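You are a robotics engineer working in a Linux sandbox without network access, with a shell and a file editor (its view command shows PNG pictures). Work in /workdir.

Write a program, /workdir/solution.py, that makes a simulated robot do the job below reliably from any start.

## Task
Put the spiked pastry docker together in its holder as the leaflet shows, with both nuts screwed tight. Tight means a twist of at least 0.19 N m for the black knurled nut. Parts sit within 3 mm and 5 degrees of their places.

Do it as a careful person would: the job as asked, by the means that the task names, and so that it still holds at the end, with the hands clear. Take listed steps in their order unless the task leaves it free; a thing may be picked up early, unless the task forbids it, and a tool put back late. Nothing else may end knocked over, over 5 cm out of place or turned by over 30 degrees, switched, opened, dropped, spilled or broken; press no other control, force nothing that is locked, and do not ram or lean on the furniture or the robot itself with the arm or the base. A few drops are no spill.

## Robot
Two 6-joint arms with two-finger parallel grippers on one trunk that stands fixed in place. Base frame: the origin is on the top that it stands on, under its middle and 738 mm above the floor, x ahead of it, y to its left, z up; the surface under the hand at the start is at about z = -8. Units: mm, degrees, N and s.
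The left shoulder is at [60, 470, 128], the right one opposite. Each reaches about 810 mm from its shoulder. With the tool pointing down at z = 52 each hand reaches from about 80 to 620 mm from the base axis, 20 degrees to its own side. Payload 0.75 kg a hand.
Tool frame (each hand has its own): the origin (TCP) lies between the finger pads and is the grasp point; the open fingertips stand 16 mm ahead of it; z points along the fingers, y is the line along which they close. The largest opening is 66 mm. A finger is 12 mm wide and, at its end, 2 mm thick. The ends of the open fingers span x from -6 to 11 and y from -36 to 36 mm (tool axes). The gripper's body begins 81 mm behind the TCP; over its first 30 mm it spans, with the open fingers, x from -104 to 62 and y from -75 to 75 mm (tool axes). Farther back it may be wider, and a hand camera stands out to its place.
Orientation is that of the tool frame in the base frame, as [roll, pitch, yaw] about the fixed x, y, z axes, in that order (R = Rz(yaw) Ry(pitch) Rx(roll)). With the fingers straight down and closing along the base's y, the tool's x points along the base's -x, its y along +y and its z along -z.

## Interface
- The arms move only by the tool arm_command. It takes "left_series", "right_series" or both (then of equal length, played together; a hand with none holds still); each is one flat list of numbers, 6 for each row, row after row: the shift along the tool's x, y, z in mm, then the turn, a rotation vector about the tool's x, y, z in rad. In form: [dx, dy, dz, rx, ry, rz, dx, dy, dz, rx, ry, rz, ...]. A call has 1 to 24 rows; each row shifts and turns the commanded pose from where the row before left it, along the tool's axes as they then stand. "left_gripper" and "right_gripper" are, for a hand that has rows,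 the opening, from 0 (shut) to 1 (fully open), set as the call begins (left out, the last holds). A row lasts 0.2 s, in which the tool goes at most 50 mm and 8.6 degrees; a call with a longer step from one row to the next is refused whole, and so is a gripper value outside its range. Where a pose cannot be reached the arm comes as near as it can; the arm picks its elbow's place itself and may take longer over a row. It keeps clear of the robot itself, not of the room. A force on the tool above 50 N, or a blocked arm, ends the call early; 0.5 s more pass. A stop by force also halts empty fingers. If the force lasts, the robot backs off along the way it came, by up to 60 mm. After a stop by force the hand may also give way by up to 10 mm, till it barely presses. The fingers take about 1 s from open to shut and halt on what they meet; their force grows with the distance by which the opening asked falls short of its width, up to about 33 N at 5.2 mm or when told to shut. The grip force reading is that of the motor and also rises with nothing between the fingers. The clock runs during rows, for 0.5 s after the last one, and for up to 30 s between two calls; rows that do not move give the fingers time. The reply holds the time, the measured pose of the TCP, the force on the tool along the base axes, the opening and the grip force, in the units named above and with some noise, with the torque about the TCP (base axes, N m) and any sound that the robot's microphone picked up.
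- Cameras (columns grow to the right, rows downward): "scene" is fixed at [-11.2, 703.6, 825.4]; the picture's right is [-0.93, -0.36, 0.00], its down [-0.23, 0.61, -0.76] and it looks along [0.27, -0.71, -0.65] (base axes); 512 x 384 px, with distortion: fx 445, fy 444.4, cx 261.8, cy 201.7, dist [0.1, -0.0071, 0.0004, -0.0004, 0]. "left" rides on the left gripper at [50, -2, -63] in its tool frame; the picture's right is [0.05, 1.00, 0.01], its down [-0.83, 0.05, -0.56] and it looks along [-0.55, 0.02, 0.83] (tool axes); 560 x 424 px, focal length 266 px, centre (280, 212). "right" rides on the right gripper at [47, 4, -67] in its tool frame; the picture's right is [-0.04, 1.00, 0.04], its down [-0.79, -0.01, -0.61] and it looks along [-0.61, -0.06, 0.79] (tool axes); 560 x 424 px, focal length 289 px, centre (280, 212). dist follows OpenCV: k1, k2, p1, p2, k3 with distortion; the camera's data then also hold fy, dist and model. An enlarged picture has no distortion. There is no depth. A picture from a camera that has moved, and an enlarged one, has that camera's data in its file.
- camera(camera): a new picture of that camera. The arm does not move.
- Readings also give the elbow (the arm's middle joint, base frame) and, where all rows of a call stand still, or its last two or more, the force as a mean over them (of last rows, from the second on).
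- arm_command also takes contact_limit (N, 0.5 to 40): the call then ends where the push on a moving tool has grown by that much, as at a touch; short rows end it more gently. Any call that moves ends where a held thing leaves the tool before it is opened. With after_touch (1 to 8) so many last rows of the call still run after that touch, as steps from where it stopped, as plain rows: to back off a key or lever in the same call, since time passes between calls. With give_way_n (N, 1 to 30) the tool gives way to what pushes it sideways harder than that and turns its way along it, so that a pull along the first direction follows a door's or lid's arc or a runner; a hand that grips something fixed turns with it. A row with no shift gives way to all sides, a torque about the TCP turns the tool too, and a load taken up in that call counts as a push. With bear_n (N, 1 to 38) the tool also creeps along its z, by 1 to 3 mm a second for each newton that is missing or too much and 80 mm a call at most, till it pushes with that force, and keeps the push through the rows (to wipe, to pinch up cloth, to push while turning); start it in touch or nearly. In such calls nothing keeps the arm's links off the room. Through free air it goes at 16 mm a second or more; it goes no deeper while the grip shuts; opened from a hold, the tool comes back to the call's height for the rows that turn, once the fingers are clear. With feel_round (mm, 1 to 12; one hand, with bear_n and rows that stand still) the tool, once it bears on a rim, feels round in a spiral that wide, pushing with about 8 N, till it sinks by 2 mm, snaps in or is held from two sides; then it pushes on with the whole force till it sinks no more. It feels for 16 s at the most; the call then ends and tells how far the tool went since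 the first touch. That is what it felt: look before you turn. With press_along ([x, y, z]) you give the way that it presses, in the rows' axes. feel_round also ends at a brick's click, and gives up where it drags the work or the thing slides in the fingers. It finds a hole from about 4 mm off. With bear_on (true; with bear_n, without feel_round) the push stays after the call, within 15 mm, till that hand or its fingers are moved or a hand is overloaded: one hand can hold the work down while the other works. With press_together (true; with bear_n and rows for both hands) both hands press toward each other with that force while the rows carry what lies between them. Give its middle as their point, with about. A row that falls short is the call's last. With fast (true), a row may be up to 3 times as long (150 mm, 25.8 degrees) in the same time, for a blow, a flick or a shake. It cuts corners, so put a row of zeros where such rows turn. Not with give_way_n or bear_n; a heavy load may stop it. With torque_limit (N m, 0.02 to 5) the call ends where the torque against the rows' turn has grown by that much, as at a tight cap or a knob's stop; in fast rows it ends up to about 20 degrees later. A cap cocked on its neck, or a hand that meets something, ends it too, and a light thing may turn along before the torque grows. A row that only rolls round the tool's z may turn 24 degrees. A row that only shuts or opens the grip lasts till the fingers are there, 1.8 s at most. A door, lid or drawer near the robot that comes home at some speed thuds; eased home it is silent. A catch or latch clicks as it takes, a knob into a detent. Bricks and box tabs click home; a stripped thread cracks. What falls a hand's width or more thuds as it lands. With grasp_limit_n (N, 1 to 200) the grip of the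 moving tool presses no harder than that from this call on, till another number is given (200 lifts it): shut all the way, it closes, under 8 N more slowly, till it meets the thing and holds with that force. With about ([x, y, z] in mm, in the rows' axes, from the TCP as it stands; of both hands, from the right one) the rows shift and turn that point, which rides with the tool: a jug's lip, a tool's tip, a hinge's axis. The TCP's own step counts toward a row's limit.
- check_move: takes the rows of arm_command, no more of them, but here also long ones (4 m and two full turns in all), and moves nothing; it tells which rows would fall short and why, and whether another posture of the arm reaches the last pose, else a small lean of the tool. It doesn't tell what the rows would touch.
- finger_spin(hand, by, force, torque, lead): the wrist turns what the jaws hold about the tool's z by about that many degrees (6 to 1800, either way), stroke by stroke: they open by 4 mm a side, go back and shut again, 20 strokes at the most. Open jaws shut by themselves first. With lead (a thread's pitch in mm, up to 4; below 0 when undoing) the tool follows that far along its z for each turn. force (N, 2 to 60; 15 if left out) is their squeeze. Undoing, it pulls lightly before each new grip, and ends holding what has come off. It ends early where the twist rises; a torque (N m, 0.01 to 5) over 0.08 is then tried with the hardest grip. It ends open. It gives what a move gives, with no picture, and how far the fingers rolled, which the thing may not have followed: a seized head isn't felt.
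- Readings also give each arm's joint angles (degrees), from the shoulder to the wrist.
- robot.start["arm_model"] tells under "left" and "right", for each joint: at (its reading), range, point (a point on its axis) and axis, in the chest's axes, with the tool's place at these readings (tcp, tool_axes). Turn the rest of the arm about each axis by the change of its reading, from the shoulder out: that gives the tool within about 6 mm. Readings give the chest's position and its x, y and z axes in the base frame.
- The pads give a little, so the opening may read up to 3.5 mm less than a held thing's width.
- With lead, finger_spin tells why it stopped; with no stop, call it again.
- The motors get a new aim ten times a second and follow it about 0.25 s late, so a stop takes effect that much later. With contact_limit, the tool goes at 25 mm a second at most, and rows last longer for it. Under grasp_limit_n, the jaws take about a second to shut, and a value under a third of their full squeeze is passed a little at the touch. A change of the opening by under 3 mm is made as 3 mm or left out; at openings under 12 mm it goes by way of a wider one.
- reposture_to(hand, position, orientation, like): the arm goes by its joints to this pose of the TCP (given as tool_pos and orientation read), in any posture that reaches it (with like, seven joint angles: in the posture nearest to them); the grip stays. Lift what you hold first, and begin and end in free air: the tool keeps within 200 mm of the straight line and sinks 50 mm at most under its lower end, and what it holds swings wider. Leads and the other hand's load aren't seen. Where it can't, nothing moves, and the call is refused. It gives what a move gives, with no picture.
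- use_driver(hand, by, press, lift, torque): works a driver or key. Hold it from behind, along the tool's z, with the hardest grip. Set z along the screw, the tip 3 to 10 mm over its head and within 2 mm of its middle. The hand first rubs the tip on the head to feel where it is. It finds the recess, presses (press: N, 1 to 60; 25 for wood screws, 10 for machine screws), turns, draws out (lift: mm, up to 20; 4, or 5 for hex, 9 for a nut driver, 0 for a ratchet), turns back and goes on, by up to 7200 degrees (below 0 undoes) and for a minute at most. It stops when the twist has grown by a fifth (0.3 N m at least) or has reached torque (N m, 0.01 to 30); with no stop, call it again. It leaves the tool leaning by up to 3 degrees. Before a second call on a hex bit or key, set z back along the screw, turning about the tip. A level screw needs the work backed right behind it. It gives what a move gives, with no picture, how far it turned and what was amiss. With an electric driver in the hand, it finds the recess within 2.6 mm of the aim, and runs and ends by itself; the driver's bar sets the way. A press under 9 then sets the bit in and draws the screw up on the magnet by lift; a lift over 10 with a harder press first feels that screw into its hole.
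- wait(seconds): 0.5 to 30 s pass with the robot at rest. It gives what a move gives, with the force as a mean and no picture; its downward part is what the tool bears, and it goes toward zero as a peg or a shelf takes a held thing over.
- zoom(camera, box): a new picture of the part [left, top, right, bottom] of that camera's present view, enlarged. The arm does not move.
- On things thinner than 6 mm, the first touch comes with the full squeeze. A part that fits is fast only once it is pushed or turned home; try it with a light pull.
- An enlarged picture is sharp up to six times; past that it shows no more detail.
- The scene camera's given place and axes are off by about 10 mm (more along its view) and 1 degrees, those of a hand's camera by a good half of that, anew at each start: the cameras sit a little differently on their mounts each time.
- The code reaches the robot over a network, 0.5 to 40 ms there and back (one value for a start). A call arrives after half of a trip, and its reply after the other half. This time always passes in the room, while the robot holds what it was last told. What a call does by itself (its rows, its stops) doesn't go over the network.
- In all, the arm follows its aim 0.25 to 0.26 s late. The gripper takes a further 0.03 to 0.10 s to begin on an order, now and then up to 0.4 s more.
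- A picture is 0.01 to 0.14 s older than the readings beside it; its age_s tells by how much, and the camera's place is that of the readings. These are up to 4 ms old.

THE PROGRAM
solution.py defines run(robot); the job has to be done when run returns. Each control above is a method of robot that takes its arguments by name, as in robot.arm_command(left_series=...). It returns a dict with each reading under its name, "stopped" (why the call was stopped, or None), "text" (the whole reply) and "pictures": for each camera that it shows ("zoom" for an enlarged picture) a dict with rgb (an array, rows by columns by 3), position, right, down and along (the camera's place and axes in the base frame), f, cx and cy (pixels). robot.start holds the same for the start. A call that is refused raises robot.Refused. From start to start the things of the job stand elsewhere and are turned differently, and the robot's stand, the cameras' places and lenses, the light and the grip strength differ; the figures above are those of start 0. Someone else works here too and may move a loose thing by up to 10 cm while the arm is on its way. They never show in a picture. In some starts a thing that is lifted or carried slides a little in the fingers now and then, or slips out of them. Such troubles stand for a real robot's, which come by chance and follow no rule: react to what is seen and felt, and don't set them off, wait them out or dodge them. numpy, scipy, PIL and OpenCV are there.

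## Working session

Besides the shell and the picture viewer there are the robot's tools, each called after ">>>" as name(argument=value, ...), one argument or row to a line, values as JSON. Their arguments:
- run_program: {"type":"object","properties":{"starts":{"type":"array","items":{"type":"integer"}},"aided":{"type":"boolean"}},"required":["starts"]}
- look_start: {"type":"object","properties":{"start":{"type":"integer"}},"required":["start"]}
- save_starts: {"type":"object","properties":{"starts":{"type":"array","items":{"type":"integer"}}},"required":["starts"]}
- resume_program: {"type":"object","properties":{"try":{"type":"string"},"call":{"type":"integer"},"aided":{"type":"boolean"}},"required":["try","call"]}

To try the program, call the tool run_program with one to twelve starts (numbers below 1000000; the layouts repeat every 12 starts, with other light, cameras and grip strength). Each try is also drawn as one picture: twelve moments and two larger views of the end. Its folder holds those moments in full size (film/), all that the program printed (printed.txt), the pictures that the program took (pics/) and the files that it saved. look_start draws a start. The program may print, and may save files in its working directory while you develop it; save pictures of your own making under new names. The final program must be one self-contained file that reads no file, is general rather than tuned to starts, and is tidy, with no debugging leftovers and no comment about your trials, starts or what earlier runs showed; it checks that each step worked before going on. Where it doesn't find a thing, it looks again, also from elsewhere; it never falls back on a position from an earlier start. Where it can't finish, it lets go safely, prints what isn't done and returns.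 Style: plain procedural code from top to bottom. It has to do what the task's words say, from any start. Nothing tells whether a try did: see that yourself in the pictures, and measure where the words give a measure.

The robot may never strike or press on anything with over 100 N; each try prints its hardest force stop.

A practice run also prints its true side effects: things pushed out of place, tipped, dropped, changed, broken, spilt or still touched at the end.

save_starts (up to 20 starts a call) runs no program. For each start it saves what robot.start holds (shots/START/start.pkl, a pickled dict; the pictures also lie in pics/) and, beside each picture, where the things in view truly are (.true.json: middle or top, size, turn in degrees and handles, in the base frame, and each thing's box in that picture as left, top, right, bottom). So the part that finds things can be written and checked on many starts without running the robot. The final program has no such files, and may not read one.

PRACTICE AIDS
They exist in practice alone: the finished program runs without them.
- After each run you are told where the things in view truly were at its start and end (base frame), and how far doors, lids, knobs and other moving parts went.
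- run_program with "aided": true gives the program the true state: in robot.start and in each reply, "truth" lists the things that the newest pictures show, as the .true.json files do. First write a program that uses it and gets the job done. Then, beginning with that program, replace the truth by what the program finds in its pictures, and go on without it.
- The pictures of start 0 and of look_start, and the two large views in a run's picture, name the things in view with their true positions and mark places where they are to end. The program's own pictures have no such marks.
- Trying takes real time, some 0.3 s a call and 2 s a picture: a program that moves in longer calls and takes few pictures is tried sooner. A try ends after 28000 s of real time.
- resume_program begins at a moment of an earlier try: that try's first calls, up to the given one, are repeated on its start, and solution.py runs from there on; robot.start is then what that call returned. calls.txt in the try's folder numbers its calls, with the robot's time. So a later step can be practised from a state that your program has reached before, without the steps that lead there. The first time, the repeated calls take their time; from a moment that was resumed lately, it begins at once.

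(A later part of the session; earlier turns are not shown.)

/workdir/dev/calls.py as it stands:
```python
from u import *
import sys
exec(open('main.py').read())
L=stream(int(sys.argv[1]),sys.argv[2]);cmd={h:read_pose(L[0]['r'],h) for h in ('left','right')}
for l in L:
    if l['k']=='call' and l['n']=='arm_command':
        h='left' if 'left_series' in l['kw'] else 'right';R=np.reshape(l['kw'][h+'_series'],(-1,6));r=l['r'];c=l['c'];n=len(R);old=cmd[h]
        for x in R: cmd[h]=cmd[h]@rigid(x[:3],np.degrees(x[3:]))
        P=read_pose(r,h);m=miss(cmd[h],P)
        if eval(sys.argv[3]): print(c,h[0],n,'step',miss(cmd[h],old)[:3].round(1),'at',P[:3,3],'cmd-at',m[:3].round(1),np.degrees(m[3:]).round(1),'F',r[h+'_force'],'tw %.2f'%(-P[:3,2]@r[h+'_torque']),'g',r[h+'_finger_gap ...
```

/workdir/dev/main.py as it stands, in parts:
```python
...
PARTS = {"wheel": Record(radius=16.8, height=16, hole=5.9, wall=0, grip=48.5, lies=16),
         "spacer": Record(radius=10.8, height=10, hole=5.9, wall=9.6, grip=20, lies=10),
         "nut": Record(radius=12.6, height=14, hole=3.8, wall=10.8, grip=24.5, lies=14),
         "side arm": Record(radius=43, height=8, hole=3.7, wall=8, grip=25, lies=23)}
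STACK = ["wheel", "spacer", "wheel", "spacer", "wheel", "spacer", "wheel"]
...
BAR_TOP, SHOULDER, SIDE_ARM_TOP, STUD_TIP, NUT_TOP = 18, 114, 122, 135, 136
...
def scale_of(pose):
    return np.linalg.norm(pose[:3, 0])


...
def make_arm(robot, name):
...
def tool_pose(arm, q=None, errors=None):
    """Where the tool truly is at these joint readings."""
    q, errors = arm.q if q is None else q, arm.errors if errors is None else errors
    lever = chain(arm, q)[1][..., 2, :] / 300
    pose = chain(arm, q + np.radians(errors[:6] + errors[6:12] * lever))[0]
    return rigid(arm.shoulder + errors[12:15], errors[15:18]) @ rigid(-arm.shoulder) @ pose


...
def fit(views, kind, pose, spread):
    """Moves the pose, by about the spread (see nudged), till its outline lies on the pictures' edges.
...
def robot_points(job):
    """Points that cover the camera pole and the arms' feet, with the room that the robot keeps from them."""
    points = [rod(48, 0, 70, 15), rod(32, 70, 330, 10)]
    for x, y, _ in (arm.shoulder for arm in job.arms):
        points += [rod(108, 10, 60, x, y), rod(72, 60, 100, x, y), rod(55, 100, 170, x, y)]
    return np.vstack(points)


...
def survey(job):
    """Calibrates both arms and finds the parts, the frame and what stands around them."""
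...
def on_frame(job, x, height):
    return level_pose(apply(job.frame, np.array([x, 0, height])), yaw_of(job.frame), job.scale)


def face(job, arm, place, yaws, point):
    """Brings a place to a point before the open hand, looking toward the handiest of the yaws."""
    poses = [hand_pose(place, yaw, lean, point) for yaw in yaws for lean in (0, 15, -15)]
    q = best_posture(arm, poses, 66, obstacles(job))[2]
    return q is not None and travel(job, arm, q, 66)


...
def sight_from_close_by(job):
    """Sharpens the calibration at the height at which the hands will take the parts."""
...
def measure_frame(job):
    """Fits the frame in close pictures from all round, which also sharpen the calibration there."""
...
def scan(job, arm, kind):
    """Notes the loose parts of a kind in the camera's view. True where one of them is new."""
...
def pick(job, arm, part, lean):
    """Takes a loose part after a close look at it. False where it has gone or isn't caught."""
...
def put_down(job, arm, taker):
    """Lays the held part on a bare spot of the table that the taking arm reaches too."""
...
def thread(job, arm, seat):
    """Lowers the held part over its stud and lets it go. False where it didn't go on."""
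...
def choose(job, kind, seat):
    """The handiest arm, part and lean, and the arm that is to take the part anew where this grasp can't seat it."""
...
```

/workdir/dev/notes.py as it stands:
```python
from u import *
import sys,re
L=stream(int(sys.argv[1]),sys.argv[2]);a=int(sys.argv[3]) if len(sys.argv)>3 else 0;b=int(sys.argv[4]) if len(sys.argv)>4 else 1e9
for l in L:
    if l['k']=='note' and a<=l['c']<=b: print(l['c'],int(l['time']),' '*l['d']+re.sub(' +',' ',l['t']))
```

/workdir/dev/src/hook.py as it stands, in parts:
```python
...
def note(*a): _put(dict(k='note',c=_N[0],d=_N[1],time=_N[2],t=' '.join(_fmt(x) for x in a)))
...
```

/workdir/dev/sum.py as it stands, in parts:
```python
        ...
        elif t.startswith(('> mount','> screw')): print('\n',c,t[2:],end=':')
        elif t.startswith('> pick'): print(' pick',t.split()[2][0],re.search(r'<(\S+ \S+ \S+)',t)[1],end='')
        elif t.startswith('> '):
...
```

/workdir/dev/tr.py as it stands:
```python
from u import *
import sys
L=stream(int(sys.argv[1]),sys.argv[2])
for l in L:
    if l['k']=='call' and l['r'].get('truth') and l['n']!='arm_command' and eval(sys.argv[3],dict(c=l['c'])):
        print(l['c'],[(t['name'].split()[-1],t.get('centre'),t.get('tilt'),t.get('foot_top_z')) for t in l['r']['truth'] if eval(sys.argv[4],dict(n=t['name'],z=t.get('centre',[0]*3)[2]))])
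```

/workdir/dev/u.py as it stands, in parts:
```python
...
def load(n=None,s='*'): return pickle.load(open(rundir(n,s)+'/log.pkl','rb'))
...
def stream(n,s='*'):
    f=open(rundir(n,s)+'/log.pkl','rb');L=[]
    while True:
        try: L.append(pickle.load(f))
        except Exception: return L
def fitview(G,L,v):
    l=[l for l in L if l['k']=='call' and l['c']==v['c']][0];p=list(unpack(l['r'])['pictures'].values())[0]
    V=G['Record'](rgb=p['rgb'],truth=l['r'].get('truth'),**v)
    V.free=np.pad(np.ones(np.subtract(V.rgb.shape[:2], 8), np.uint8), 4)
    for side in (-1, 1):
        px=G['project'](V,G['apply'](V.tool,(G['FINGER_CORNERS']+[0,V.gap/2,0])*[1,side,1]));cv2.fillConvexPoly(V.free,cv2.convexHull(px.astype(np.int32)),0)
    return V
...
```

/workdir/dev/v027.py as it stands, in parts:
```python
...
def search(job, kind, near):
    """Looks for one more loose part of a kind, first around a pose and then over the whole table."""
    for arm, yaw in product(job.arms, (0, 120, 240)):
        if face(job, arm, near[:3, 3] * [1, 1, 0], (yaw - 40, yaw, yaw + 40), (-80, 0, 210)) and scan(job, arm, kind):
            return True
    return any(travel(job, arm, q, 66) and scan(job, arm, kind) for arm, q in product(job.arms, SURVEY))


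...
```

```bash
cd /workdir/dev && python calls.py 27 51 "514<=c<=524" | cut -c1-330; python tr.py 27 51 "520<c<534" "'wheel' in n and z<20" | cut -c1-200 | tail -3; python - <<'E'
from u import *
L=stream(27,51)
for l in L:
    if l['k']=='call' and 518<=l['c']<=521: print(l['c'],l['r']['time'],[ (k,v) for k,v in l['r'].items() if k not in ('text','truth','pictures') and not k.startswith(('left_','right','chest'))])
E
for s in 49 50 51 52 54 55; do python notes.py 27 $s | grep load | sed -E 's/ at .*gap/ gap/; s/ s[01]\.[0-9]+//; s/^([0-9]+) [0-9]+ +load True/\1/' | tr '\n' ' ' | cut -c1-1100; echo; done
```

```text
514 l 1 step [ 0.3 -0.7 -5. ] at [389.3 113.7  22.3] cmd-at [-3.5  0.  -4.8] [ 0.4  0.6 -0.7] F [-0.3, -0.7, 3.2] tw 0.04 g 62.9 
515 l 1 step [ 0.5  0.1 -3.3] at [389.5 113.4  18.6] cmd-at [-3.2  0.4 -4.4] [ 0.5  0.4 -0.8] F [0.7, -0.5, 2.2] tw 0.06 g 62.9 
516 l 1 step [0. 0. 0.] at [389.  113.5  17.6] cmd-at [-2.7  0.3 -3.4] [ 0.3  0.2 -0.5] F [2.6, -2.1, 5.5] tw 0.06 g 47.0 
517 l 1 step [0. 0. 0.] at [389.  113.5  17.6] cmd-at [-2.7  0.3 -3.4] [ 0.3  0.2 -0.4] F [2.6, -1.9, 4.7] tw 0.04 g 47.0 
518 l 4 step [ 0.3  0.  49.9] at [385.7 117.2  51.6] cmd-at [ 0.9 -3.4 12.5] [-1.  -1.1 -0.3] F [0.7, -0.5, -3.8] tw 0.08 g 47.0 
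519 l 19 step [-244.2 -118.5    3.8] at [144.6  -5.5  72.1] cmd-at [-2.3  0.9 -4.2] [0.3 0.8 0. ] F [-0.7, -1.1, 2.6] tw 0.01 g 47.5 
520 l 1 step [-1.3  0.6 -5. ] at [143.6  -5.2  68.1] cmd-at [-2.6  1.2 -5.2] [0.3 0.7 0. ] F [0.3, -0.1, -0.7] tw -0.00 g 0.0 stopped in row 1 (left hand): the held thing left the tool; the commanded pose is now the measured one
521 l 1 step [0. 0. 0.] at [144.   -5.   68.1] cmd-at [-3.   1.  -5.2] [0.3 0.8 0.1] F [0.2, -0.6, -0.2] tw -0.00 g 62.4 
522 l 1 step [0. 0. 0.] at [144.   -5.   68.1] cmd-at [-3.   1.  -5.2] [0.3 0.8 0.1] F [-0.2, 0.3, -0.1] tw 0.03 g 62.4 
523 l 4 step [ 0.8 -0.4 49.9] at [143.8  -2.6 107.3] cmd-at [-2.  -1.7  5.6] [-0.9  0.6  0.1] F [0.0, -0.2, -4.1] tw 0.06 g 62.4 
524 l 24 step [203.4 434.3 198.7] at [347.5 432.1 311.3] cmd-at [-2.3 -2.2  0.3] [ 1.7 -0.2 -0. ] F [5.1, -1.0, 3.3] tw 0.12 g 62.4 
530 [('wheel', [242.0, 126.0, 7.0], 0, [0.0, 15.0]), ('wheel', [151.0, -13.0, 7.0], 0, [0.0, 15.0])]
531 [('wheel', [242.0, 126.0, 7.0], 0, [0.0, 15.0]), ('wheel', [151.0, -13.0, 7.0], 0, [0.0, 15.0])]
533 [('wheel', [242.0, 126.0, 7.0], 0, [0.0, 15.0]), ('wheel', [151.0, -13.0, 7.0], 0, [0.0, 15.0])]
518 468.5 [('stopped', None), ('time', 468.5), ("left joints allow a turn about the tool's z of", [180.0, -160.0])]
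519 472.9 [('stopped', None), ('time', 472.9), ("left joints allow a turn about the tool's z of", [210.0, -140.0])]
520 473.9 [('stopped', 'stopped in row 1 (left hand): the held thing left the tool; the commanded pose is now the measured one'), ('time', 473.9), ("left joints allow a turn about the tool's z of", [210.0, -140.0]), ('stopped in row 1 (left hand)', 'the held thing left the tool; the commanded pose is now the measured one')]
521 475.5 [('stopped', None), ('time', 475.5), ("left joints allow a turn about the tool's z of", [210.0, -140.0])]
261 <6.3 -0.3 0.2 y-45 t12.1> gap 51.3 291 <6.7 -0.4 -0.2 y-45 t12.1> gap 51.3 395 <4.1 0.3 6.2 y-60 t0.1> gap 22.0 432 <4.3 0.2 6.0 y-60 t0.1> gap 22.0 459 <0.4 0.4 0.8 y134 t11.9> gap 51.3 496 <0.6 0.1 0.4 y134 t11.9> gap 51.3 528 <2.9 -0.4 5.3 y-45 t0.9> gap 22.0 557 <3.2 -0.1 4.8 y-45 t0.9> gap 21.7 582 <5.2 0.6 1.5 y134 t12.2> gap 51.3 618 <5.6 -0.1 1.0 y134 t12.2> gap 50.9 649 <6.1 -0.3 8.8 y180 t24.1> gap 22.4 680 <6.0 0.1 8.4 y180 t24.1> gap 22.4 705 <0.1 0.5 1.3 y90 t12.2> gap 51.3 725 <0.5 0.4 0.5 y90 t12.2> gap 51.3 764 <3.3 0.1 9.9 y-0 t0.2> gap 26.6 779 <2.8 -0.0 10.3 y-0 t0.2> gap 26.6 803 <4.2 0.4 4.1 y-15 t0.2> gap 25.8 825 <4.2 0.4 4.3 y-15 t0.2> gap 25.8 1047 <7.3 -0.1 1.3 y-46 t12.3> gap 26.2 1072 <7.3 0.1 1.3 y-46 t12.3> gap 26.2 

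276 <3.5 0.0 1.0 y-0 t0.5> gap 47.5 316 <3.8 -0.2 0.4 y-0 t0.5> gap 47.4 442 <2.2 -0.0 7.0 y-15 t1.0> gap 19.6 467 <2.5 0.3 6.3 y-15 t1.0> gap 19.4 499 <3.5 0.1 2.0 y135 t0.1> gap 48.4 526 <3.9 -0.1 1.2 y135 t0.1> gap 48.4 551 <2.8 0.0 6.8 y-0 t0.8> gap 19.7 577 <3.3 0.2 6.0 y-0 t0.8> gap 19.9 609 <3.7 -0.4 0.1 y-46 t12.1> gap 47.3 638 <3.6 -0.3 0.3 y-46 t12.1> gap 47.3 662 <2.7 -0.2 6.8 y135 t0.3> gap 20.2 681 <2.7 0.2 7.0 y135 t0.3> gap 20.2 710 <4.0 0.1 5.8 y180 t12.6> gap 48.2 738 <4.6 0.1 6.1 y180 t12.6> gap 48.2 776 <2.1 -0.1 9.2 y180 t0.5> gap 24.6 790 <1.6 -0.1 9.7 y180 t0.5> gap 24.6 813 <2.4 -0.3 3.2 y-0 t0.8> gap 24.1 827 <2.6 -0.1 2.8 y-0 t0.8> gap 24.2 1059 <3.3 -0.1 2.2 y-15 t0.6> gap 24.2 1072 <3.4 -0.1 2.1 y-15 t0.6> gap 24.2 

275 <3.6 -0.2 1.3 y-135 t0.8> gap 45.4 317 <3.9 -0.2 0.5 y-135 t0.8> gap 45.4 342 <2.9 -0.1 7.9 y-15 t0.4> gap 19.7 381 <3.6 -0.0 7.0 y-15 t0.4> gap 19.7 407 <3.1 -0.1 1.6 y-90 t0.1> gap 45.4 441 <3.4 -0.2 0.6 y-90 t0.1> gap 45.4 467 <2.4 -0.2 7.2 y-15 t0.3> gap 18.9 493 <2.9 -0.3 6.6 y-15 t0.3> gap 18.9 548 <2.1 0.0 1.7 y135 t0.3> gap 45.6 573 <2.5 -0.3 0.8 y135 t0.3> gap 45.4 601 <-1.0 -0.0 11.2 y-0 t24.5> gap 18.6 625 <-1.0 -0.3 11.3 y-0 t24.5> gap 18.6 687 <2.6 0.1 1.4 y-135 t0.0> gap 45.4 717 <3.4 0.2 0.9 y-135 t0.0> gap 45.4 755 <2.6 -0.2 7.9 y180 t0.4> gap 24.0 770 <2.6 -0.2 8.1 y180 t0.4> gap 24.0 793 <2.8 -0.4 4.0 y-75 t0.6> gap 24.0 817 <2.8 -0.2 4.0 y-75 t0.6> gap 24.0 1050 <2.9 -0.0 3.1 y-15 t0.3> gap 23.8 1076 <3.0 0.0 2.9 y-15 t0.3> gap 23.8 

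271 <3.7 -0.0 0.7 y-135 t0.6> gap 46.4 310 <4.1 0.1 0.0 y-135 t0.6> gap 46.4 336 <2.6 0.3 7.1 y-15 t0.5> gap 20.2 361 <3.1 -0.0 6.6 y-15 t0.5> gap 20.2 388 <3.5 -0.2 2.2 y-45 t0.4> gap 47.2 428 <3.8 -0.0 1.8 y-45 t0.4> gap 47.2 454 <2.4 0.1 7.6 y-75 t0.2> gap 19.9 481 <2.6 0.4 7.1 y-75 t0.2> gap 19.9 508 <0.6 0.2 2.2 y134 t12.3> gap 47.2 546 <1.2 -0.1 1.3 y134 t12.3> gap 47.2 574 <0.1 -0.1 9.2 y-62 t23.8> gap 19.1 609 <0.1 -0.3 9.3 y-62 t23.8> gap 19.1 636 <6.0 -0.3 2.5 y46 t11.6> gap 47.2 654 <6.3 -0.3 2.6 y46 t11.6> gap 47.2 689 <3.6 0.1 8.7 y180 t0.1> gap 24.1 707 <3.6 0.1 9.0 y180 t0.1> gap 23.9 733 <2.9 -0.0 3.2 y0 t0.7> gap 23.9 773 <2.9 -0.0 3.1 y0 t0.7> gap 23.9 1023 <2.1 0.3 2.3 y-150 t0.3> gap 23.5 1036 <2.1 0.3 2.3 y-150 t0.3> gap 23.5 

269 <4.4 0.1 1.7 y-45 t0.2> gap 48.2 297 <4.8 0.1 1.3 y-45 t0.2> gap 48.2 326 <4.1 -0.0 6.2 y-45 t0.2> gap 19.5 356 <4.2 0.3 5.9 y-45 t0.2> gap 19.5 397 <3.0 -0.0 0.1 y-135 t0.1> gap 47.2 428 <3.5 0.2 -0.5 y-135 t0.1> gap 47.2 454 <2.0 0.1 6.4 y-30 t0.2> gap 19.1 480 <1.9 0.1 6.3 y-30 t0.2> gap 19.1 507 <4.3 -0.2 3.0 y90 t12.1> gap 48.2 537 <4.3 0.0 3.3 y90 t12.1> gap 48.2 568 <5.8 -0.0 7.0 y105 t0.5> gap 19.1 601 <6.0 0.3 6.7 y105 t0.5> gap 19.1 629 <5.1 -0.5 0.7 y90 t12.4> gap 47.5 658 <5.3 -0.6 0.3 y90 t12.4> gap 47.5 691 <3.4 0.2 7.9 y180 t0.2> gap 24.4 706 <3.8 0.1 8.0 y180 t0.2> gap 24.4 730 <2.6 0.2 2.7 y-30 t0.1> gap 24.1 740 <2.7 0.3 2.6 y-30 t0.1> gap 24.1 945 <2.7 0.3 3.1 y-165 t0.1> gap 24.1 957 <2.7 0.4 3.1 y-165 t0.1> gap 24.1 

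323 <2.6 0.1 0.1 y90 t0.3> gap 48.9 351 <2.8 -0.3 -0.6 y90 t0.3> gap 48.9 375 <3.0 0.1 6.2 y45 t0.2> gap 21.0 405 <3.3 -0.1 5.5 y45 t0.2> gap 21.0 473 <3.5 0.2 0.2 y-45 t0.1> gap 48.9 507 <4.1 -0.3 -0.8 y-45 t0.1> gap 48.9 533 <1.2 0.1 7.7 y-120 t12.4> gap 21.4 571 <1.4 0.3 7.3 y-120 t12.4> gap 21.2 641 <4.5 -0.4 0.3 y0 t0.4> gap 49.1 669 <4.5 -0.3 0.1 y0 t0.4> gap 49.1 694 <2.7 0.0 6.4 y-150 t11.7> gap 21.4 719 <2.7 -0.4 7.2 y-150 t11.7> gap 21.4 794 <7.1 -0.1 1.8 y-45 t12.5> gap 50.8 826 <7.1 -0.1 1.5 y-45 t12.5> gap 50.8 852 <-11.0 -0.0 14.9 y180 t16.0> gap 25.8 872 <-11.0 -0.0 15.1 y180 t16.0> gap 25.8 897 <-0.3 0.1 4.1 y-76 t12.3> gap 25.2 909 <0.1 -0.1 3.5 y-76 t12.3> gap 25.2 1163 <3.1 0.0 1.7 y-150 t0.8> gap 25.4 1175 <3.0 0.1 2.0 y-150 t0.8> gap 25.4 
```

```bash
cd /workdir/dev && cat > src/slip.py <<'E'

# ---- induced slips ----
_rng=np.random.default_rng(int(_tm.time()*1000)%100000);_drive=drive;_left=[10**9]
def _report(arm,kind):
    arm.robot.wait(seconds=2)
    T=arm.robot.camera(camera='scene').get('truth',[])
    note('* DROP',kind,tool_pose(arm)[:3,3].round())
    note('truth',*[str((t['name'].split()[-1],t['centre'],t['tilt'])) for t in T if kind.split()[-1] in t['name'] and 'brass' not in t['name']])
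def drive(arm,path,gap=None):
    if arm.load is not None and arm.gap>4 and gap is None and np.abs(path[-1]-arm.aim).max()>0:
        k=_left[0];_left[0]-=len(path)
        if k<len(path):
            _left[0]=10**9
            if k>0: _drive(arm,path[:k])
            _drive(arm,path[k:k+3],arm.gap+7);_drive(arm,[arm.aim]*2);_drive(arm,[arm.aim],0)
            _report(arm,arm.load.kind)
            return False
    return _drive(arm,path,gap)
E
cat > src/drops.py <<'E'
def _run(robot):
    job = Record(arms=[make_arm(robot, name) for name in ("right", "left")], sightings=[], scale=1.0,
                 frame=None, loose=[], mounted=[], clutter=None)
    job.fixed = robot_points(job)
    survey(job);sight_from_close_by(job);measure_frame(job)
    for kind in ['nut','spacer','wheel','side arm']*7:
        if not any(p.kind==kind for p in job.loose): continue
        seat=on_frame(job,30*(kind=='side arm'),122)
        arm,part,lean,taker=choose(job,kind,seat)
        if not pick(job,arm,part,lean): continue
        _left[0]=int(_rng.integers(2,20))
        if taker is None: thread(job,arm,seat)
        else: put_down(job,arm,taker)
        _left[0]=10**9
        if arm.load is not None:
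            arm.load=None;near=tool_pose(arm)
            any(face(job, a, near[:3, 3] * [1, 1, 0], (yaw - 40, yaw, yaw + 40), (-80, 0, 210)) and scan(job, a, kind) for a, yaw in product(job.arms, (0, 120, 240))) or note('* LOST')
E
cat main.py src/hook.py src/slip.py src/drops.py > ../solution.py && python -c "exec(open('../solution.py').read())" && rm -f log.pkl
```

```text
(no output)
```

>>> run_program(
  starts=[41,44,46,52],
  aided=true,
)

```text
start 41: the program ran to its end; ended at 882 s after 1088 calls; force stops 0; side effects: dk wheel1 was dropped, not set down; picture: runs/028_start41/film.png
truly, at the start (base frame, mm): spiked wheel middle [105.0, -25.0, 4.0], turned 102.0 degrees; blue spacer middle [241.0, -186.0, 1.0], turned 77.0 degrees; spiked wheel middle [447.0, -46.0, 4.0], turned 5.0 degrees; blue spacer middle [444.0, -265.0, 1.0], turned 15.0 degrees; spiked wheel middle [392.0, -388.0, 4.0], turned 74.0 degrees; blue spacer middle [325.0, 42.0, 1.0], turned 21.0 degrees; spiked wheel middle [317.0, 191.0, 4.0], turned -37.0 degrees; side arm middle [238.0, -453.0, 16.0], turned -158.0 degrees; black knurled nut middle [165.0, -290.0, 3.0], turned 59.0 degrees; black knurled nut middle [368.0, -575.0, 3.0], turned 132.0 degrees; chestnut paste roll middle [452.0, 423.0, 18.0], turned -115.0 degrees; docker frame middle [333.0, -223.0, 64.0], turned -88.0 degrees; paste board middle [452.0, 423.0, -2.0], turned -115.0 degrees; piston middle [400.0, 349.0, 38.0], turned -94.0 degrees; red seal ring middle [303.0, 466.0, -1.0]; press leaflet middle [570.0, 601.0, 124.0], turned -88.0 degrees
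truly, at the end (base frame, mm):

start 44: the program ran to its end; ended at 761 s after 1184 calls; force stops 0; side effects: none; picture: runs/028_start44/film.png
truly, at the start (base frame, mm): spiked wheel middle [389.0, -443.0, 5.0], turned -103.0 degrees; blue spacer middle [433.0, -356.0, 1.0], turned -51.0 degrees; spiked wheel middle [349.0, -152.0, 5.0], turned 70.0 degrees; blue spacer middle [391.0, -326.0, 1.0], turned 56.0 degrees; spiked wheel middle [374.0, 17.0, 5.0], turned 75.0 degrees; blue spacer middle [230.0, -372.0, 1.0], turned 103.0 degrees; spiked wheel middle [256.0, -55.0, 5.0], turned -25.0 degrees; side arm middle [338.0, -565.0, 16.0], turned -26.0 degrees; black knurled nut middle [161.0, -200.0, 4.0], turned -145.0 degrees; black knurled nut middle [189.0, -279.0, 4.0], turned 51.0 degrees; docker frame middle [321.0, -314.0, 73.0], turned -86.0 degrees; press base middle [270.0, 501.0, 92.0], turned -86.0 degrees; chestnut paste roll middle [367.0, 393.0, 18.0], turned -139.0 degrees; press leaflet middle [533.0, 517.0, 126.0], turned -86.0 degrees; paste board middle [367.0, 393.0, -2.0], turned -139.0 degrees; red seal ring middle [300.0, 345.0, -1.0]
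truly, at the end (base frame, mm):

start 46: the program ran to its end; ended at 1014 s after 1135 calls; force stops 0; side effects: dk arm was dropped, not set down; picture: runs/028_start46/film.png
truly, at the start (base frame, mm): spiked wheel middle [340.0, 50.0, 5.0], turned -71.0 degrees; blue spacer middle [183.0, -24.0, 2.0], turned -116.0 degrees; spiked wheel middle [235.0, 85.0, 5.0], turned 104.0 degrees; blue spacer middle [95.0, 12.0, 2.0], turned 45.0 degrees; spiked wheel middle [269.0, -127.0, 5.0], turned -72.0 degrees; blue spacer middle [140.0, -92.0, 2.0], turned -178.0 degrees; spiked wheel middle [434.0, -114.0, 5.0], turned -141.0 degrees; side arm middle [483.0, -385.0, 16.0], turned -127.0 degrees; black knurled nut middle [215.0, -253.0, 4.0], turned 17.0 degrees; black knurled nut middle [158.0, -189.0, 4.0], turned 120.0 degrees; docker frame middle [359.0, -154.0, 73.0], turned -83.0 degrees; short rest middle [489.0, -371.0, 4.0], turned -98.0 degrees; docker leaflet middle [616.0, -19.0, 128.0], turned -89.0 degrees; brass thumb nut middle [360.0, 283.0, 4.0], turned -81.0 degrees; brass thumb nut middle [280.0, 285.0, 4.0], turned -97.0 degrees; guide bush middle [182.0, 292.0, 5.0], turned -33.0 degrees
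truly, at the end (base frame, mm):

start 52: the program ran to its end; ended at 1043 s after 947 calls; force stops 0; side effects: dk frame tipped; dk frame is out of what held it; picture: runs/028_start52/film.png
truly, at the start (base frame, mm): spiked wheel middle [245.0, 44.0, 1.0], turned 34.0 degrees; blue spacer middle [129.0, 39.0, -2.0], turned 115.0 degrees; spiked wheel middle [235.0, -49.0, 1.0], turned 72.0 degrees; blue spacer middle [527.0, -222.0, -2.0], turned -28.0 degrees; spiked wheel middle [193.0, -245.0, 1.0], turned 66.0 degrees; blue spacer middle [163.0, -175.0, -2.0], turned -151.0 degrees; spiked wheel middle [377.0, 129.0, 1.0], turned -108.0 degrees; side arm middle [192.0, -339.0, 12.0], turned 164.0 degrees; black knurled nut middle [404.0, -49.0, 0.0], turned 81.0 degrees; black knurled nut middle [108.0, 85.0, 0.0], turned 37.0 degrees; docker frame middle [310.0, -112.0, 63.0], turned -87.0 degrees; docker leaflet middle [566.0, 11.0, 117.0], turned -88.0 degrees; short rest middle [191.0, -332.0, 1.0], turned -111.0 degrees; brass thumb nut middle [369.0, 341.0, 0.0], turned -137.0 degrees; brass thumb nut middle [277.0, 341.0, 0.0], turned -102.0 degrees; round knob middle [433.0, 351.0, 5.0], turned -82.0 degrees
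truly, at the end (base frame, mm):
```

```bash
cd /workdir/dev; cat > d1.py <<'E'
from u import *
import sys,re
for s in sys.argv[2].split(','):
    L=stream(int(sys.argv[1]),s);print('=====',s,end='');known={(t['name'].split()[-1],*t['centre']) for t in L[0]['r']['truth']}
    for l in L:
        if l['k']!='note': continue
        t=re.sub(' +',' ',l['t']).strip();c=l['c']
        if t.startswith('> pick'): print('\n',c,t.split()[2][0],re.search(r'(\w+)<',t)[1],*[round(float(x)) for x in re.search(r'<(\S+ \S+ \S+)',t)[1].split()],end='')
        elif t.startswith('< pick False'): print(' FAIL',end='')
        elif t.startswith('* DROP'): print(' drop at',t[t.index('['):].replace('.',''),end='')
        elif t.startswith('truth'):
            for x in re.findall(r"\(.*?\)",t):
                n,p,ti=eval(x)
                if (n,*p) not in known: print(' ->',*map(int,p),'tilt',ti,end='');known.add((n,*p))
        elif t.startswith(('*','STOP')): print(' ',c,t[:60],end='')
    print()
E
python d1.py 28 41,44,46,52
```

```text
===== 41
 332 r nut 364 -573 14 drop at [ 387 -240 172] -> 445 -339 3 tilt 0
 356 r spacer 440 -263 10 FAIL
 361 r wheel 388 -386 16 drop at [ 330 -139 161] -> 331 -142 21 tilt 0
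 391 r arm 235 -452 23 drop at [ 334 -252 183] -> 314 -404 0 tilt 180  419 * LOST
 535 r nut 162 -289 14 drop at [ 328 -145 161] -> 331 -143 123 tilt 0
 583 r spacer 237 -184 10 drop at [ 328 -148 166] -> 225 -184 1 tilt 180 -> 452 -170 1 tilt 0
 608 r wheel 443 -44 16 drop at [ 329 -141 164] -> 473 -199 4 tilt 0
 637 r nut 442 -338 13 drop at [ 440 -337 157] -> 439 -342 3 tilt 0
 662 r spacer 221 -184 9 drop at [ 328 -139 149] -> 331 -142 134 tilt 179 -> 456 -70 1 tilt 0
 742 l wheel 313 192 16 drop at [301 150 128] -> 330 -142 21 tilt 0 -> 329 205 4 tilt 0
 779 r nut 436 -340 13 drop at [ 327 -142 166] -> 331 -142 146 tilt 2  815 * LOST
 815 r spacer 321 43 10 drop at [ 326 -140 150] -> 276 -169 1 tilt 0 -> 332 -142 134 tilt 0
 895 l wheel 325 206 15 drop at [190 4 60] -> 180 9 4 tilt 0
 923 r spacer 452 -68 9 drop at [ 324 -138 158] -> 421 -181 1 tilt 180 -> 329 -130 133 tilt 4
 948 r wheel 176 10 15 drop at [202 -2 154] -> 331 -143 21 tilt 0 -> 304 -46 4 tilt 180
 972 r spacer 273 -168 9 drop at [ 323 -139 166] -> 223 -154 1 tilt 180 -> 338 10 1 tilt 180
 996 r wheel 300 -46 15 drop at [ 330 -140 157] -> 335 -145 138 tilt 155  1034 * LOST
 1034 r spacer 219 -153 9 drop at [ 302 -144 167]
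 1060 r wheel 102 -24 15 drop at [ 335 -153 180]
===== 44
 295 r nut 163 -199 14 drop at [ 158 -207 144]  336 * LOST
 358 r spacer 231 -372 10 drop at [ 273 -318 192]
 396 r wheel 258 -54 16 drop at [ 318 -227 164]
 423 r arm 339 -564 23 drop at [ 317 -254 181]
 542 r nut 191 -279 15 drop at [ 316 -224 183]
 599 r spacer 435 -355 11 drop at [ 319 -225 175]
 624 r wheel 390 -443 16 drop at [ 314 -221 173]
 651 r arm 427 -275 8 drop at [ 318 -253 169]
 791 r nut 98 -239 15 drop at [ 313 -226 183]
 852 r spacer 213 -431 11 drop at [ 322 -221 177]
 878 r wheel 351 -152 16 drop at [ 338 -172 180]
 969 r nut 179 -265 15 drop at [ 317 -224 182]
 1006 r spacer 393 -326 11 drop at [ 322 -223 165]
 1033 r wheel 393 -162 17 drop at [ 317 -220 159]
 1063 r nut 230 -268 15 drop at [ 288 -235 183]
 1086 r wheel 376 16 16 drop at [375 14 196]
 1110 r nut 227 -278 15 drop at [ 319 -225 169]
 1136 r wheel 378 29 17 drop at [375 27 167]
 1160 r wheel 398 -83 17 drop at [393 -87 168]
===== 46
 235 r nut 217 -251 14 drop at [ 256 -195 207] -> 212 -259 4 tilt 0 -> 410 516 16 tilt 0
 260 r spacer 141 -90 10 drop at [353 -60 189] -> 266 -58 2 tilt 0
 283 r wheel 270 -124 16 drop at [346 -57 184] -> 339 54 5 tilt 0 -> 422 9 5 tilt 0
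 313 r arm 487 -381 23 drop at [ 486 -381 178] -> 475 -412 4 tilt 175
 338 r nut 163 -187 15 drop at [348 -55 186] -> 280 -87 4 tilt 0
 370 r spacer 185 -22 10 drop at [183 -23 172]
 398 r wheel 235 87 17 drop at [351 -58 181]  444 * LOST
 444 r arm 482 -408 8 drop at [ 467 -306 189]
 468 r nut 217 -257 15 drop at [ 242 -217 202]
 493 r spacer 133 -84 11 drop at [352 -57 174] -> 348 -62 38 tilt 180
 519 r wheel 341 57 17 drop at [340 54 158]
 543 r arm 484 -400 8 drop at [354 -99 184]
 682 r nut 206 -323 15 drop at [ 204 -330 179]
 730 r spacer 267 -56 11 drop at [348 -58 163]
 760 r wheel 424 12 17 drop at [422 8 144]
 786 r arm 472 -134 8 FAIL
 823 r nut 282 -85 15 drop at [317 -69 187]
 847 r spacer 97 13 11 drop at [101 3 273]
 871 r wheel 436 -3 17 drop at [350 -61 165]
 899 r arm 472 -134 8 FAIL
 935 r nut 279 -90 15 drop at [272 -95 142]  968 * LOST
 968 r spacer 104 50 11 drop at [335 -51 203]  1007 * LOST
 1007 l wheel 248 147 17 drop at [166 37 130]
 1042 r arm 472 -134 8 FAIL
 1079 r nut 189 -370 15 drop at [ 189 -373 162]
 1108 l wheel 214 239 17 drop at [183 81 142]
 1135 r arm 472 -134 8 FAIL
===== 52
 250 r nut 108 85 14 drop at [190 59 162] -> 360 30 0 tilt 0 -> 280 162 0 tilt 180 -> 394 564 13 tilt 0
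 278 r spacer 130 38 10 drop at [309 -22 162] -> 245 7 3 tilt 90  319 * LOST
 319 r wheel 245 45 16 drop at [306 -20 162]
 360 r arm 195 -339 23 drop at [ 213 -322 182]
 388 r nut 405 -47 14 FAIL
 416 r spacer 165 -175 10 drop at [306 -31 171]  448 * LOST
 448 r wheel 195 -245 16 drop at [ 195 -249 166]
 484 r arm 190 -348 22 drop at [ 218 -347 180]
 512 l nut 280 160 14 FAIL
 525 r spacer 528 -220 10 drop at [405 -80 196]
 549 r wheel 201 -246 16 drop at [313 -25 172]  598 * LOST
 604 r arm 183 -376 8 FAIL
 618 l nut 279 159 14 FAIL
 631 r spacer 464 -91 10 drop at [303 -26 157]
 657 r wheel 227 -43 16 drop at [305 -28 153]
 692 r arm 182 -376 8 FAIL
 705 l nut 279 158 14 FAIL
 719 l wheel 377 130 16 drop at [309 -27 173] -> 279 92 1 tilt 180 -> 306 -28 38 tilt 0 -> 149 -207 1 tilt 0 -> 282 27 1 tilt 180
 753 r arm 181 -376 8 drop at [ 426 -330 128] -> 318 -347 -3 tilt 0
 780 l nut 280 159 14 drop at [310 17 186] -> 361 31 0 tilt 0 -> 388 72 0 tilt 0
 807 l wheel 295 59 16 FAIL
 817 r arm 322 -347 8 drop at [320 -76 175] -> 413 -32 -3 tilt 0
 841 l nut 389 73 14 drop at [307 -26 154] -> 305 -28 125 tilt 0  892 * LOST
 892 l wheel 263 94 16 drop at [309 -29 163]
 919 r arm 415 -30 8 drop at [412 -36 153]
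```

```bash
cd /workdir/dev && python notes.py 28 52 512 525 | cut -c1-150; python calls.py 28 52 "520<=c<=525" | cut -c1-200; python notes.py 28 52 604 618 | cut -c1-150;  python calls.py 28 52 "613<=c<=618" | cut -c1-200; python notes.py 28 46 786 823 | cut -c1-150; python - <<'E'
from u import *
for s in (41,44,46,52):
    L=stream(28,s);seen=set();print('==',s)
    for l in L:
        if l['k']=='call':
            for t in l['r'].get('truth') or []:
                n=t['name'].split()[-1]
                if n in('wheel','spacer','nut','arm','frame') and 'brass' not in t['name'] and (3<t['tilt']<177 or (n=='nut' and t['tilt']>90) or t['centre'][2]<-20):
                    k=(n,*np.round(np.array(t['centre'])/8),round(t['tilt']/10))
                    if k not in seen: seen.add(k);print(l['c'],n,t['centre'],t['tilt'])
E
```

```text
512 498 > pick left nut<279.6 160.1 13.6 y0 t0.0 s0.972> -12
513 502   travel right True <292.6 -509.4 306.6 y172 t6.1 s1.000> [-10. -25. 101. 1. 100. 0.]
514 507  travel left True <281.5 157.7 75.2 y121 t12.6 s1.000> [ 55. 5. 117. 1. 45. -2.]
515 507  > search nut <279.6 160.1 13.6 y0 t0.0 s0.972>
516 512    travel left True <290.2 508.8 306.8 y-174 t4.2 s1.000> [-11. -25. 100. 1. 100. -1.]
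518 519   travel right True <177.0 80.8 168.0 y-139 t14.3 s1.000> [80. 37. 48. -9. 87. 42.]
522 521   travel right True <257.4 34.1 171.5 y-100 t13.7 s1.000> [ 66. 28. 62. 5. 78. -11.]
525 521  < search True
525 521 < pick False
525 521 > pick right spacer<528.3 -219.6 10.0 y3 t0.0 s0.970> -24
522 r 8 step [ 76.1 -44.7   1. ] at [260.6  26.8 164.9] cmd-at [-1.  -3.7 10.4] [ 1.3 -0.1  0.3] F [4.9, 11.7, 2.1] tw -0.11 g 65.5 
604 604 > pick right side arm<182.6 -376.1 7.8 y168 t0.0 s0.972> 24
606 609   travel left True <288.1 509.1 304.7 y-174 t3.8 s1.000> [-11. -25. 101. 1. 100. -1.]
607 613  travel right True <216.3 -379.2 68.2 y168 t23.6 s1.000> [ 16. -9. 138. 14. 74. 24.]
612 616  lower True [ 0.21 0.12 -0.1 ] push 3.7
612 616  settle True [ 0.21 0.12 -2.1 ] push 3.7
617 620  lower False [ -0.12 -1.21 -10.35] push 12.2
618 621 < pick False
618 621 > pick left nut<279.3 158.7 13.6 y0 t0.0 s0.972> -12
613 r 1 step [ 0.   0.1 -5. ] at [ 211.2 -381.7   33.6] cmd-at [-2.5 -4.9 -1.3] [-0.5  0.5  0.3] F [1.2, 1.0, 3.0] tw -0.05 g 39.9 
614 r 1 step [ 0.1  0.3 -5. ] at [ 211.9 -381.3   28.8] cmd-at [-3.1 -5.  -1.5] [-0.5  0.5  0.4] F [0.9, -0.1, 2.4] tw -0.04 g 39.9 
615 r 1 step [-0.4 -0.  -4.8] at [ 211.4 -381.1   24.8] cmd-at [-3.  -5.3 -2.3] [-0.6  0.6  0.6] F [0.9, -1.7, 10.4] tw -0.01 g 39.9 
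616 r 1 step [-0.  -0.2 -5. ] at [ 211.8 -380.1   24.5] cmd-at [-3.5 -6.4 -7. ] [-1.   0.6  0.2] F [-1.3, -3.7, 28.5] tw 0.16 g 39.3 
617 r 1 step [0.  0.2 5. ] at [ 211.7 -380.1   24.5] cmd-at [-3.3 -6.3 -2. ] [-1.1  0.6  0.1] F [1.1, -2.1, 12.2] tw 0.19 g 39.7 
618 r 4 step [-0.4  0.  50. ] at [ 204.1 -383.    69.2] cmd-at [ 3.8 -3.4  3.2] [-0.3 -0.5  0.2] F [-0.4, -0.1, -4.5] tw 0.06 g 39.9 
786 685 > pick right side arm<472.0 -133.5 8.5 y50 t0.0 s1.064> 0
786 685 < pick False
823 685 > pick right nut<282.4 -85.0 14.9 y0 t0.0 s1.064> 12
== 41
349 nut [448.0, -333.0, 6.0] 29
627 wheel [460.0, -184.0, 11.0] 25
834 spacer [277.0, -159.0, 13.0] 45
834 nut [119.0, -190.0, 10.0] 71
836 nut [-39.0, -134.0, 3.0] 180
941 spacer [418.0, -183.0, 4.0] 171
941 spacer [328.0, -144.0, 134.0] 5
942 spacer [328.0, -144.0, 134.0] 6
944 spacer [329.0, -130.0, 133.0] 4
944 nut [330.0, -142.0, 123.0] 4
946 spacer [338.0, 20.0, 5.0] 157
964 wheel [303.0, -44.0, 5.0] 175
1013 wheel [337.0, -145.0, 138.0] 162
1019 wheel [333.0, -148.0, 156.0] 155
1020 wheel [336.0, -146.0, 150.0] 156
== 44
== 46
305 wheel [384.0, 22.0, 21.0] 54
330 arm [475.0, -412.0, 4.0] 175
389 spacer [130.0, -86.0, 6.0] 168
506 arm [477.0, -403.0, 5.0] 174
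506 nut [203.0, -325.0, 4.0] 180
== 52
270 nut [280.0, 162.0, 0.0] 180
297 spacer [245.0, 7.0, 3.0] 90
337 spacer [244.0, 6.0, 3.0] 90
796 nut [276.0, 167.0, 39.0] 178
797 nut [302.0, 90.0, 170.0] 179
798 nut [384.0, 72.0, 2.0] 14
874 wheel [277.0, 507.0, 191.0] 10
874 spacer [275.0, 507.0, 178.0] 170
874 spacer [272.0, 507.0, 169.0] 10
874 nut [291.0, 510.0, 277.0] 10
874 frame [357.0, 538.0, 202.0] 10
875 wheel [276.0, 507.0, 190.0] 10
875 nut [290.0, 510.0, 276.0] 10
875 frame [356.0, 538.0, 202.0] 10
887 wheel [282.0, 470.0, 28.0] 68
887 spacer [277.0, 481.0, 24.0] 112
887 spacer [273.0, 489.0, 20.0] 68
893 frame [369.0, 479.0, 25.0] 68
```

View /workdir/runs/028_start52/film.png

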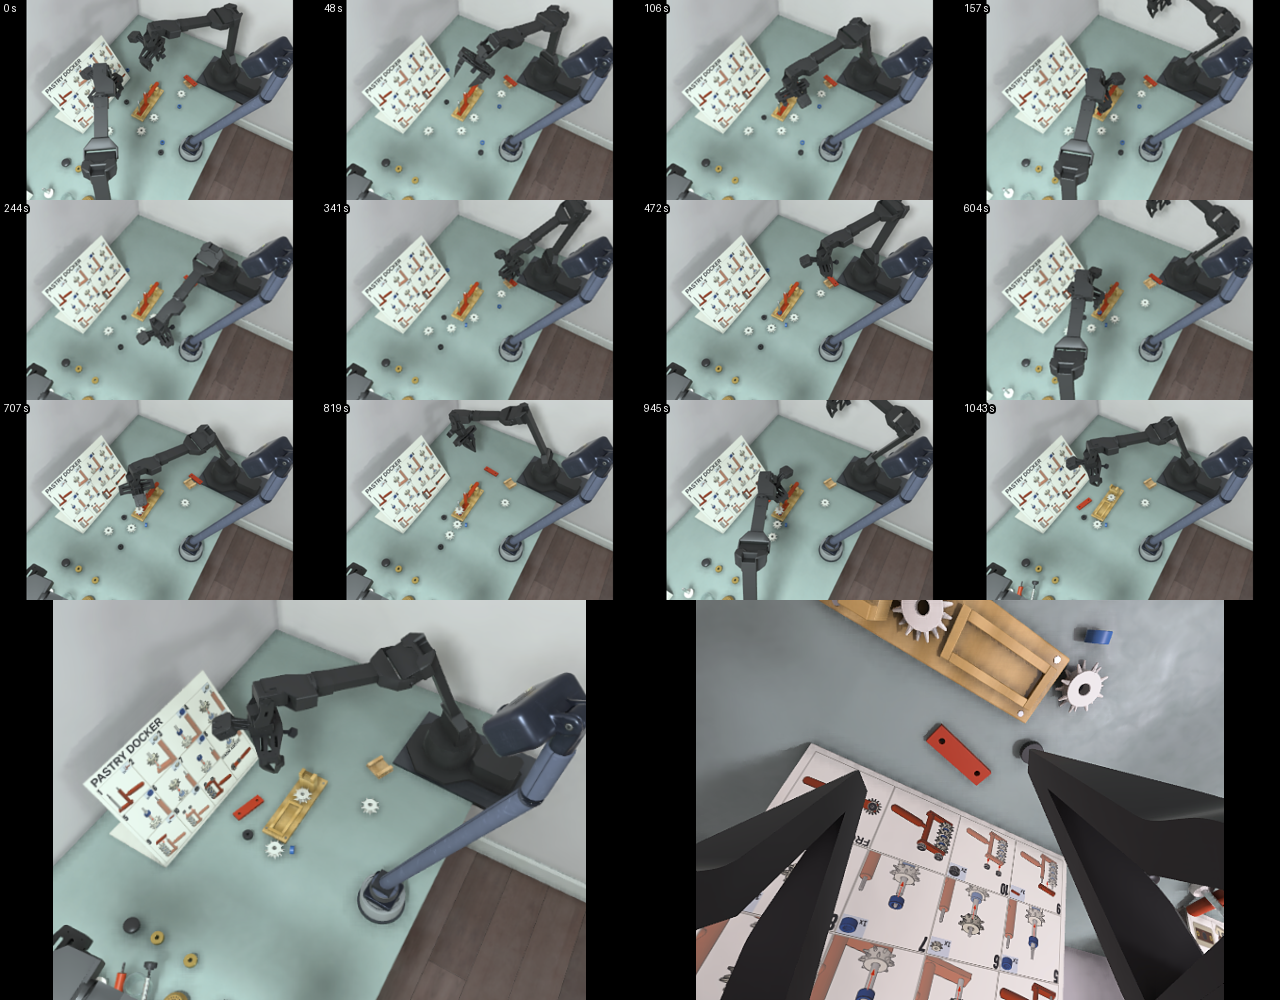

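```bash
cd /workdir/dev && cat > t24.py <<'E'
from u import *
import sys
G={};exec(open('main.py').read(),G);globals().update(G)
steps=[(k,0,BAR_TOP+h) for k,h in zip(STACK,np.cumsum([PARTS[k].height for k in STACK]))]+[('side arm',30,122),('nut',0,136),('nut',0,136),('nut',60,136),('nut',60,136)]
def best_fit(job,views,kind,x,top):
    height, best = PARTS[kind].height, (0, None)
    for level in sorted({top, max(top, SHOULDER + height), STUD_TIP + height - 6}):
        pose = fit(views, kind, on_frame(job, x, level), (2, 2, 5, 0, 0, 0, 0))[0]
        pose, support = fit(views, kind, pose, (1, 1, 1, 4, 4, 0, 0))
        best = max(best, (support, pose[2,3]-top*job.scale), key=lambda entry: entry[0])
    return best
for run,s in eval(sys.argv[1]):
    L=stream(run,s);F=[l for l in L if l['k']=='fit' and 'inspect' in l['by'] and l['kind'] in('frame','studs')]
    print(s,end=': ')
    for k,l in enumerate(F):
        views=[fitview(G,L,v) for v in l['views']];job=Record(frame=l['pose'],scale=scale_of(l['pose']))
        a=best_fit(job,views,*steps[k]);print('%s%.2f'%(steps[k][0][:2],a[0]),end='')
        if k not in(8,10,11): b=best_fit(job,views,*steps[k+1]);print('(%.2f %+.0f)'%(b[0],b[1] or 0),end='')
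        print(end=' ')
    print()
E
python t24.py "[(25,41),(25,44),(25,45),(25,46),(25,47),(25,48),(27,49),(27,50),(27,51),(27,52),(27,54),(27,55)]"
```

```text
41: wh0.61(0.24 -4) sp0.68(0.38 -5) wh0.69(0.26 +2) sp0.72(0.36 -5) wh0.67(0.27 +2) sp0.79(0.30 +2) wh0.81(0.30 -5) si0.82(0.33 -3) nu0.83 nu0.85(0.31 -2) nu0.87 nu0.88 
44: wh0.62(0.26 -6) sp0.66(0.38 -4) wh0.62(0.31 +53) sp0.70(0.32 +4) wh0.62(0.27 +1) sp0.74(0.35 +15) wh0.79(0.33 -6) si0.91(0.29 +2) nu0.85 nu0.83(0.30 -1) nu0.91 nu0.85 
45: wh0.65(0.29 +99) sp0.69(0.36 -3) wh0.67(0.29 +55) sp0.71(0.33 +2) wh0.72(0.31 +3) sp0.78(0.35 +3) wh0.82(0.34 -4) si0.86(0.30 +1) nu0.88 nu0.85(0.31 -4) nu0.89 nu0.90 
46: wh0.70(0.31 +101) sp0.69(0.36 -6) wh0.70(0.21 +4) sp0.71(0.31 +2) wh0.72(0.34 +31) sp0.82(0.45 +3) wh0.79(0.36 -5) si0.84(0.33 -2) nu0.86 nu0.87(0.22 -2) nu0.89 nu0.86 
47: wh0.58(0.31 +3) sp0.65(0.36 -5) wh0.62(0.24 +52) sp0.69(0.31 +4) wh0.71(0.27 +2) sp0.77(0.33 +4) wh0.72(0.31 -3) si0.81(0.31 -1) nu0.89 nu0.89(0.25 -3) nu0.93 nu0.93 
48: wh0.68(0.24 -1) sp0.69(0.34 -2) wh0.70(0.27 +50) sp0.75(0.29 +1) wh0.71(0.30 +1) sp0.83(0.30 +1) wh0.78(0.33 -1) si0.86(0.28 -0) nu0.86 nu0.89(0.25 -3) nu0.89 nu0.86 
49: wh0.59(0.23 -0) sp0.67(0.35 -2) wh0.68(0.26 -3) sp0.64(0.36 +3) wh0.77(0.34 +2) sp0.77(0.39 +1) wh0.81(0.33 +12) si0.81(0.31 +0) nu0.87 nu0.90(0.31 -5) nu0.88 nu0.92 
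50: wh0.59(0.28 +77) sp0.73(0.31 -2) wh0.61(0.28 +51) sp0.71(0.28 +1) wh0.66(0.31 -1) sp0.73(0.36 +3) wh0.81(0.31 -2) si0.80(0.28 +1) nu0.83 nu0.84(0.30 -4) nu0.90 nu0.87 
51: wh0.66(0.29 +73) sp0.72(0.35 +2) wh0.66(0.29 +49) sp0.71(0.34 +1) wh0.69(0.33 -3) sp0.79(0.35 +2) wh0.82(0.33 -3) si0.77(0.29 -1) nu0.89 nu0.73(0.29 -5) nu0.91 nu0.92 
52: wh0.66(0.31 +3) sp0.69(0.42 -5) wh0.61(0.29 -2) sp0.75(0.35 +3) wh0.71(0.31 +26) sp0.82(0.35 +2) wh0.83(0.40 -5) si0.84(0.28 -1) nu0.89 nu0.89(0.34 -1) nu0.93 nu0.92 
54: wh0.65(0.20 +79) sp0.71(0.35 -5) wh0.68(0.20 +2) sp0.72(0.28 -1) wh0.71(0.35 +26) sp0.83(0.32 +3) wh0.78(0.30 -4) si0.73(0.31 -4) nu0.81 nu0.87(0.31 -4) nu0.89 nu0.87 
55: wh0.66(0.25 +78) sp0.72(0.38 +3) wh0.66(0.31 +52) sp0.77(0.39 -3) wh0.69(0.28 +4) sp0.75(0.38 +0) wh0.82(0.35 +11) si0.83(0.30 +1) nu0.67 nu0.79(0.32 -4) nu0.92 nu0.93 
```

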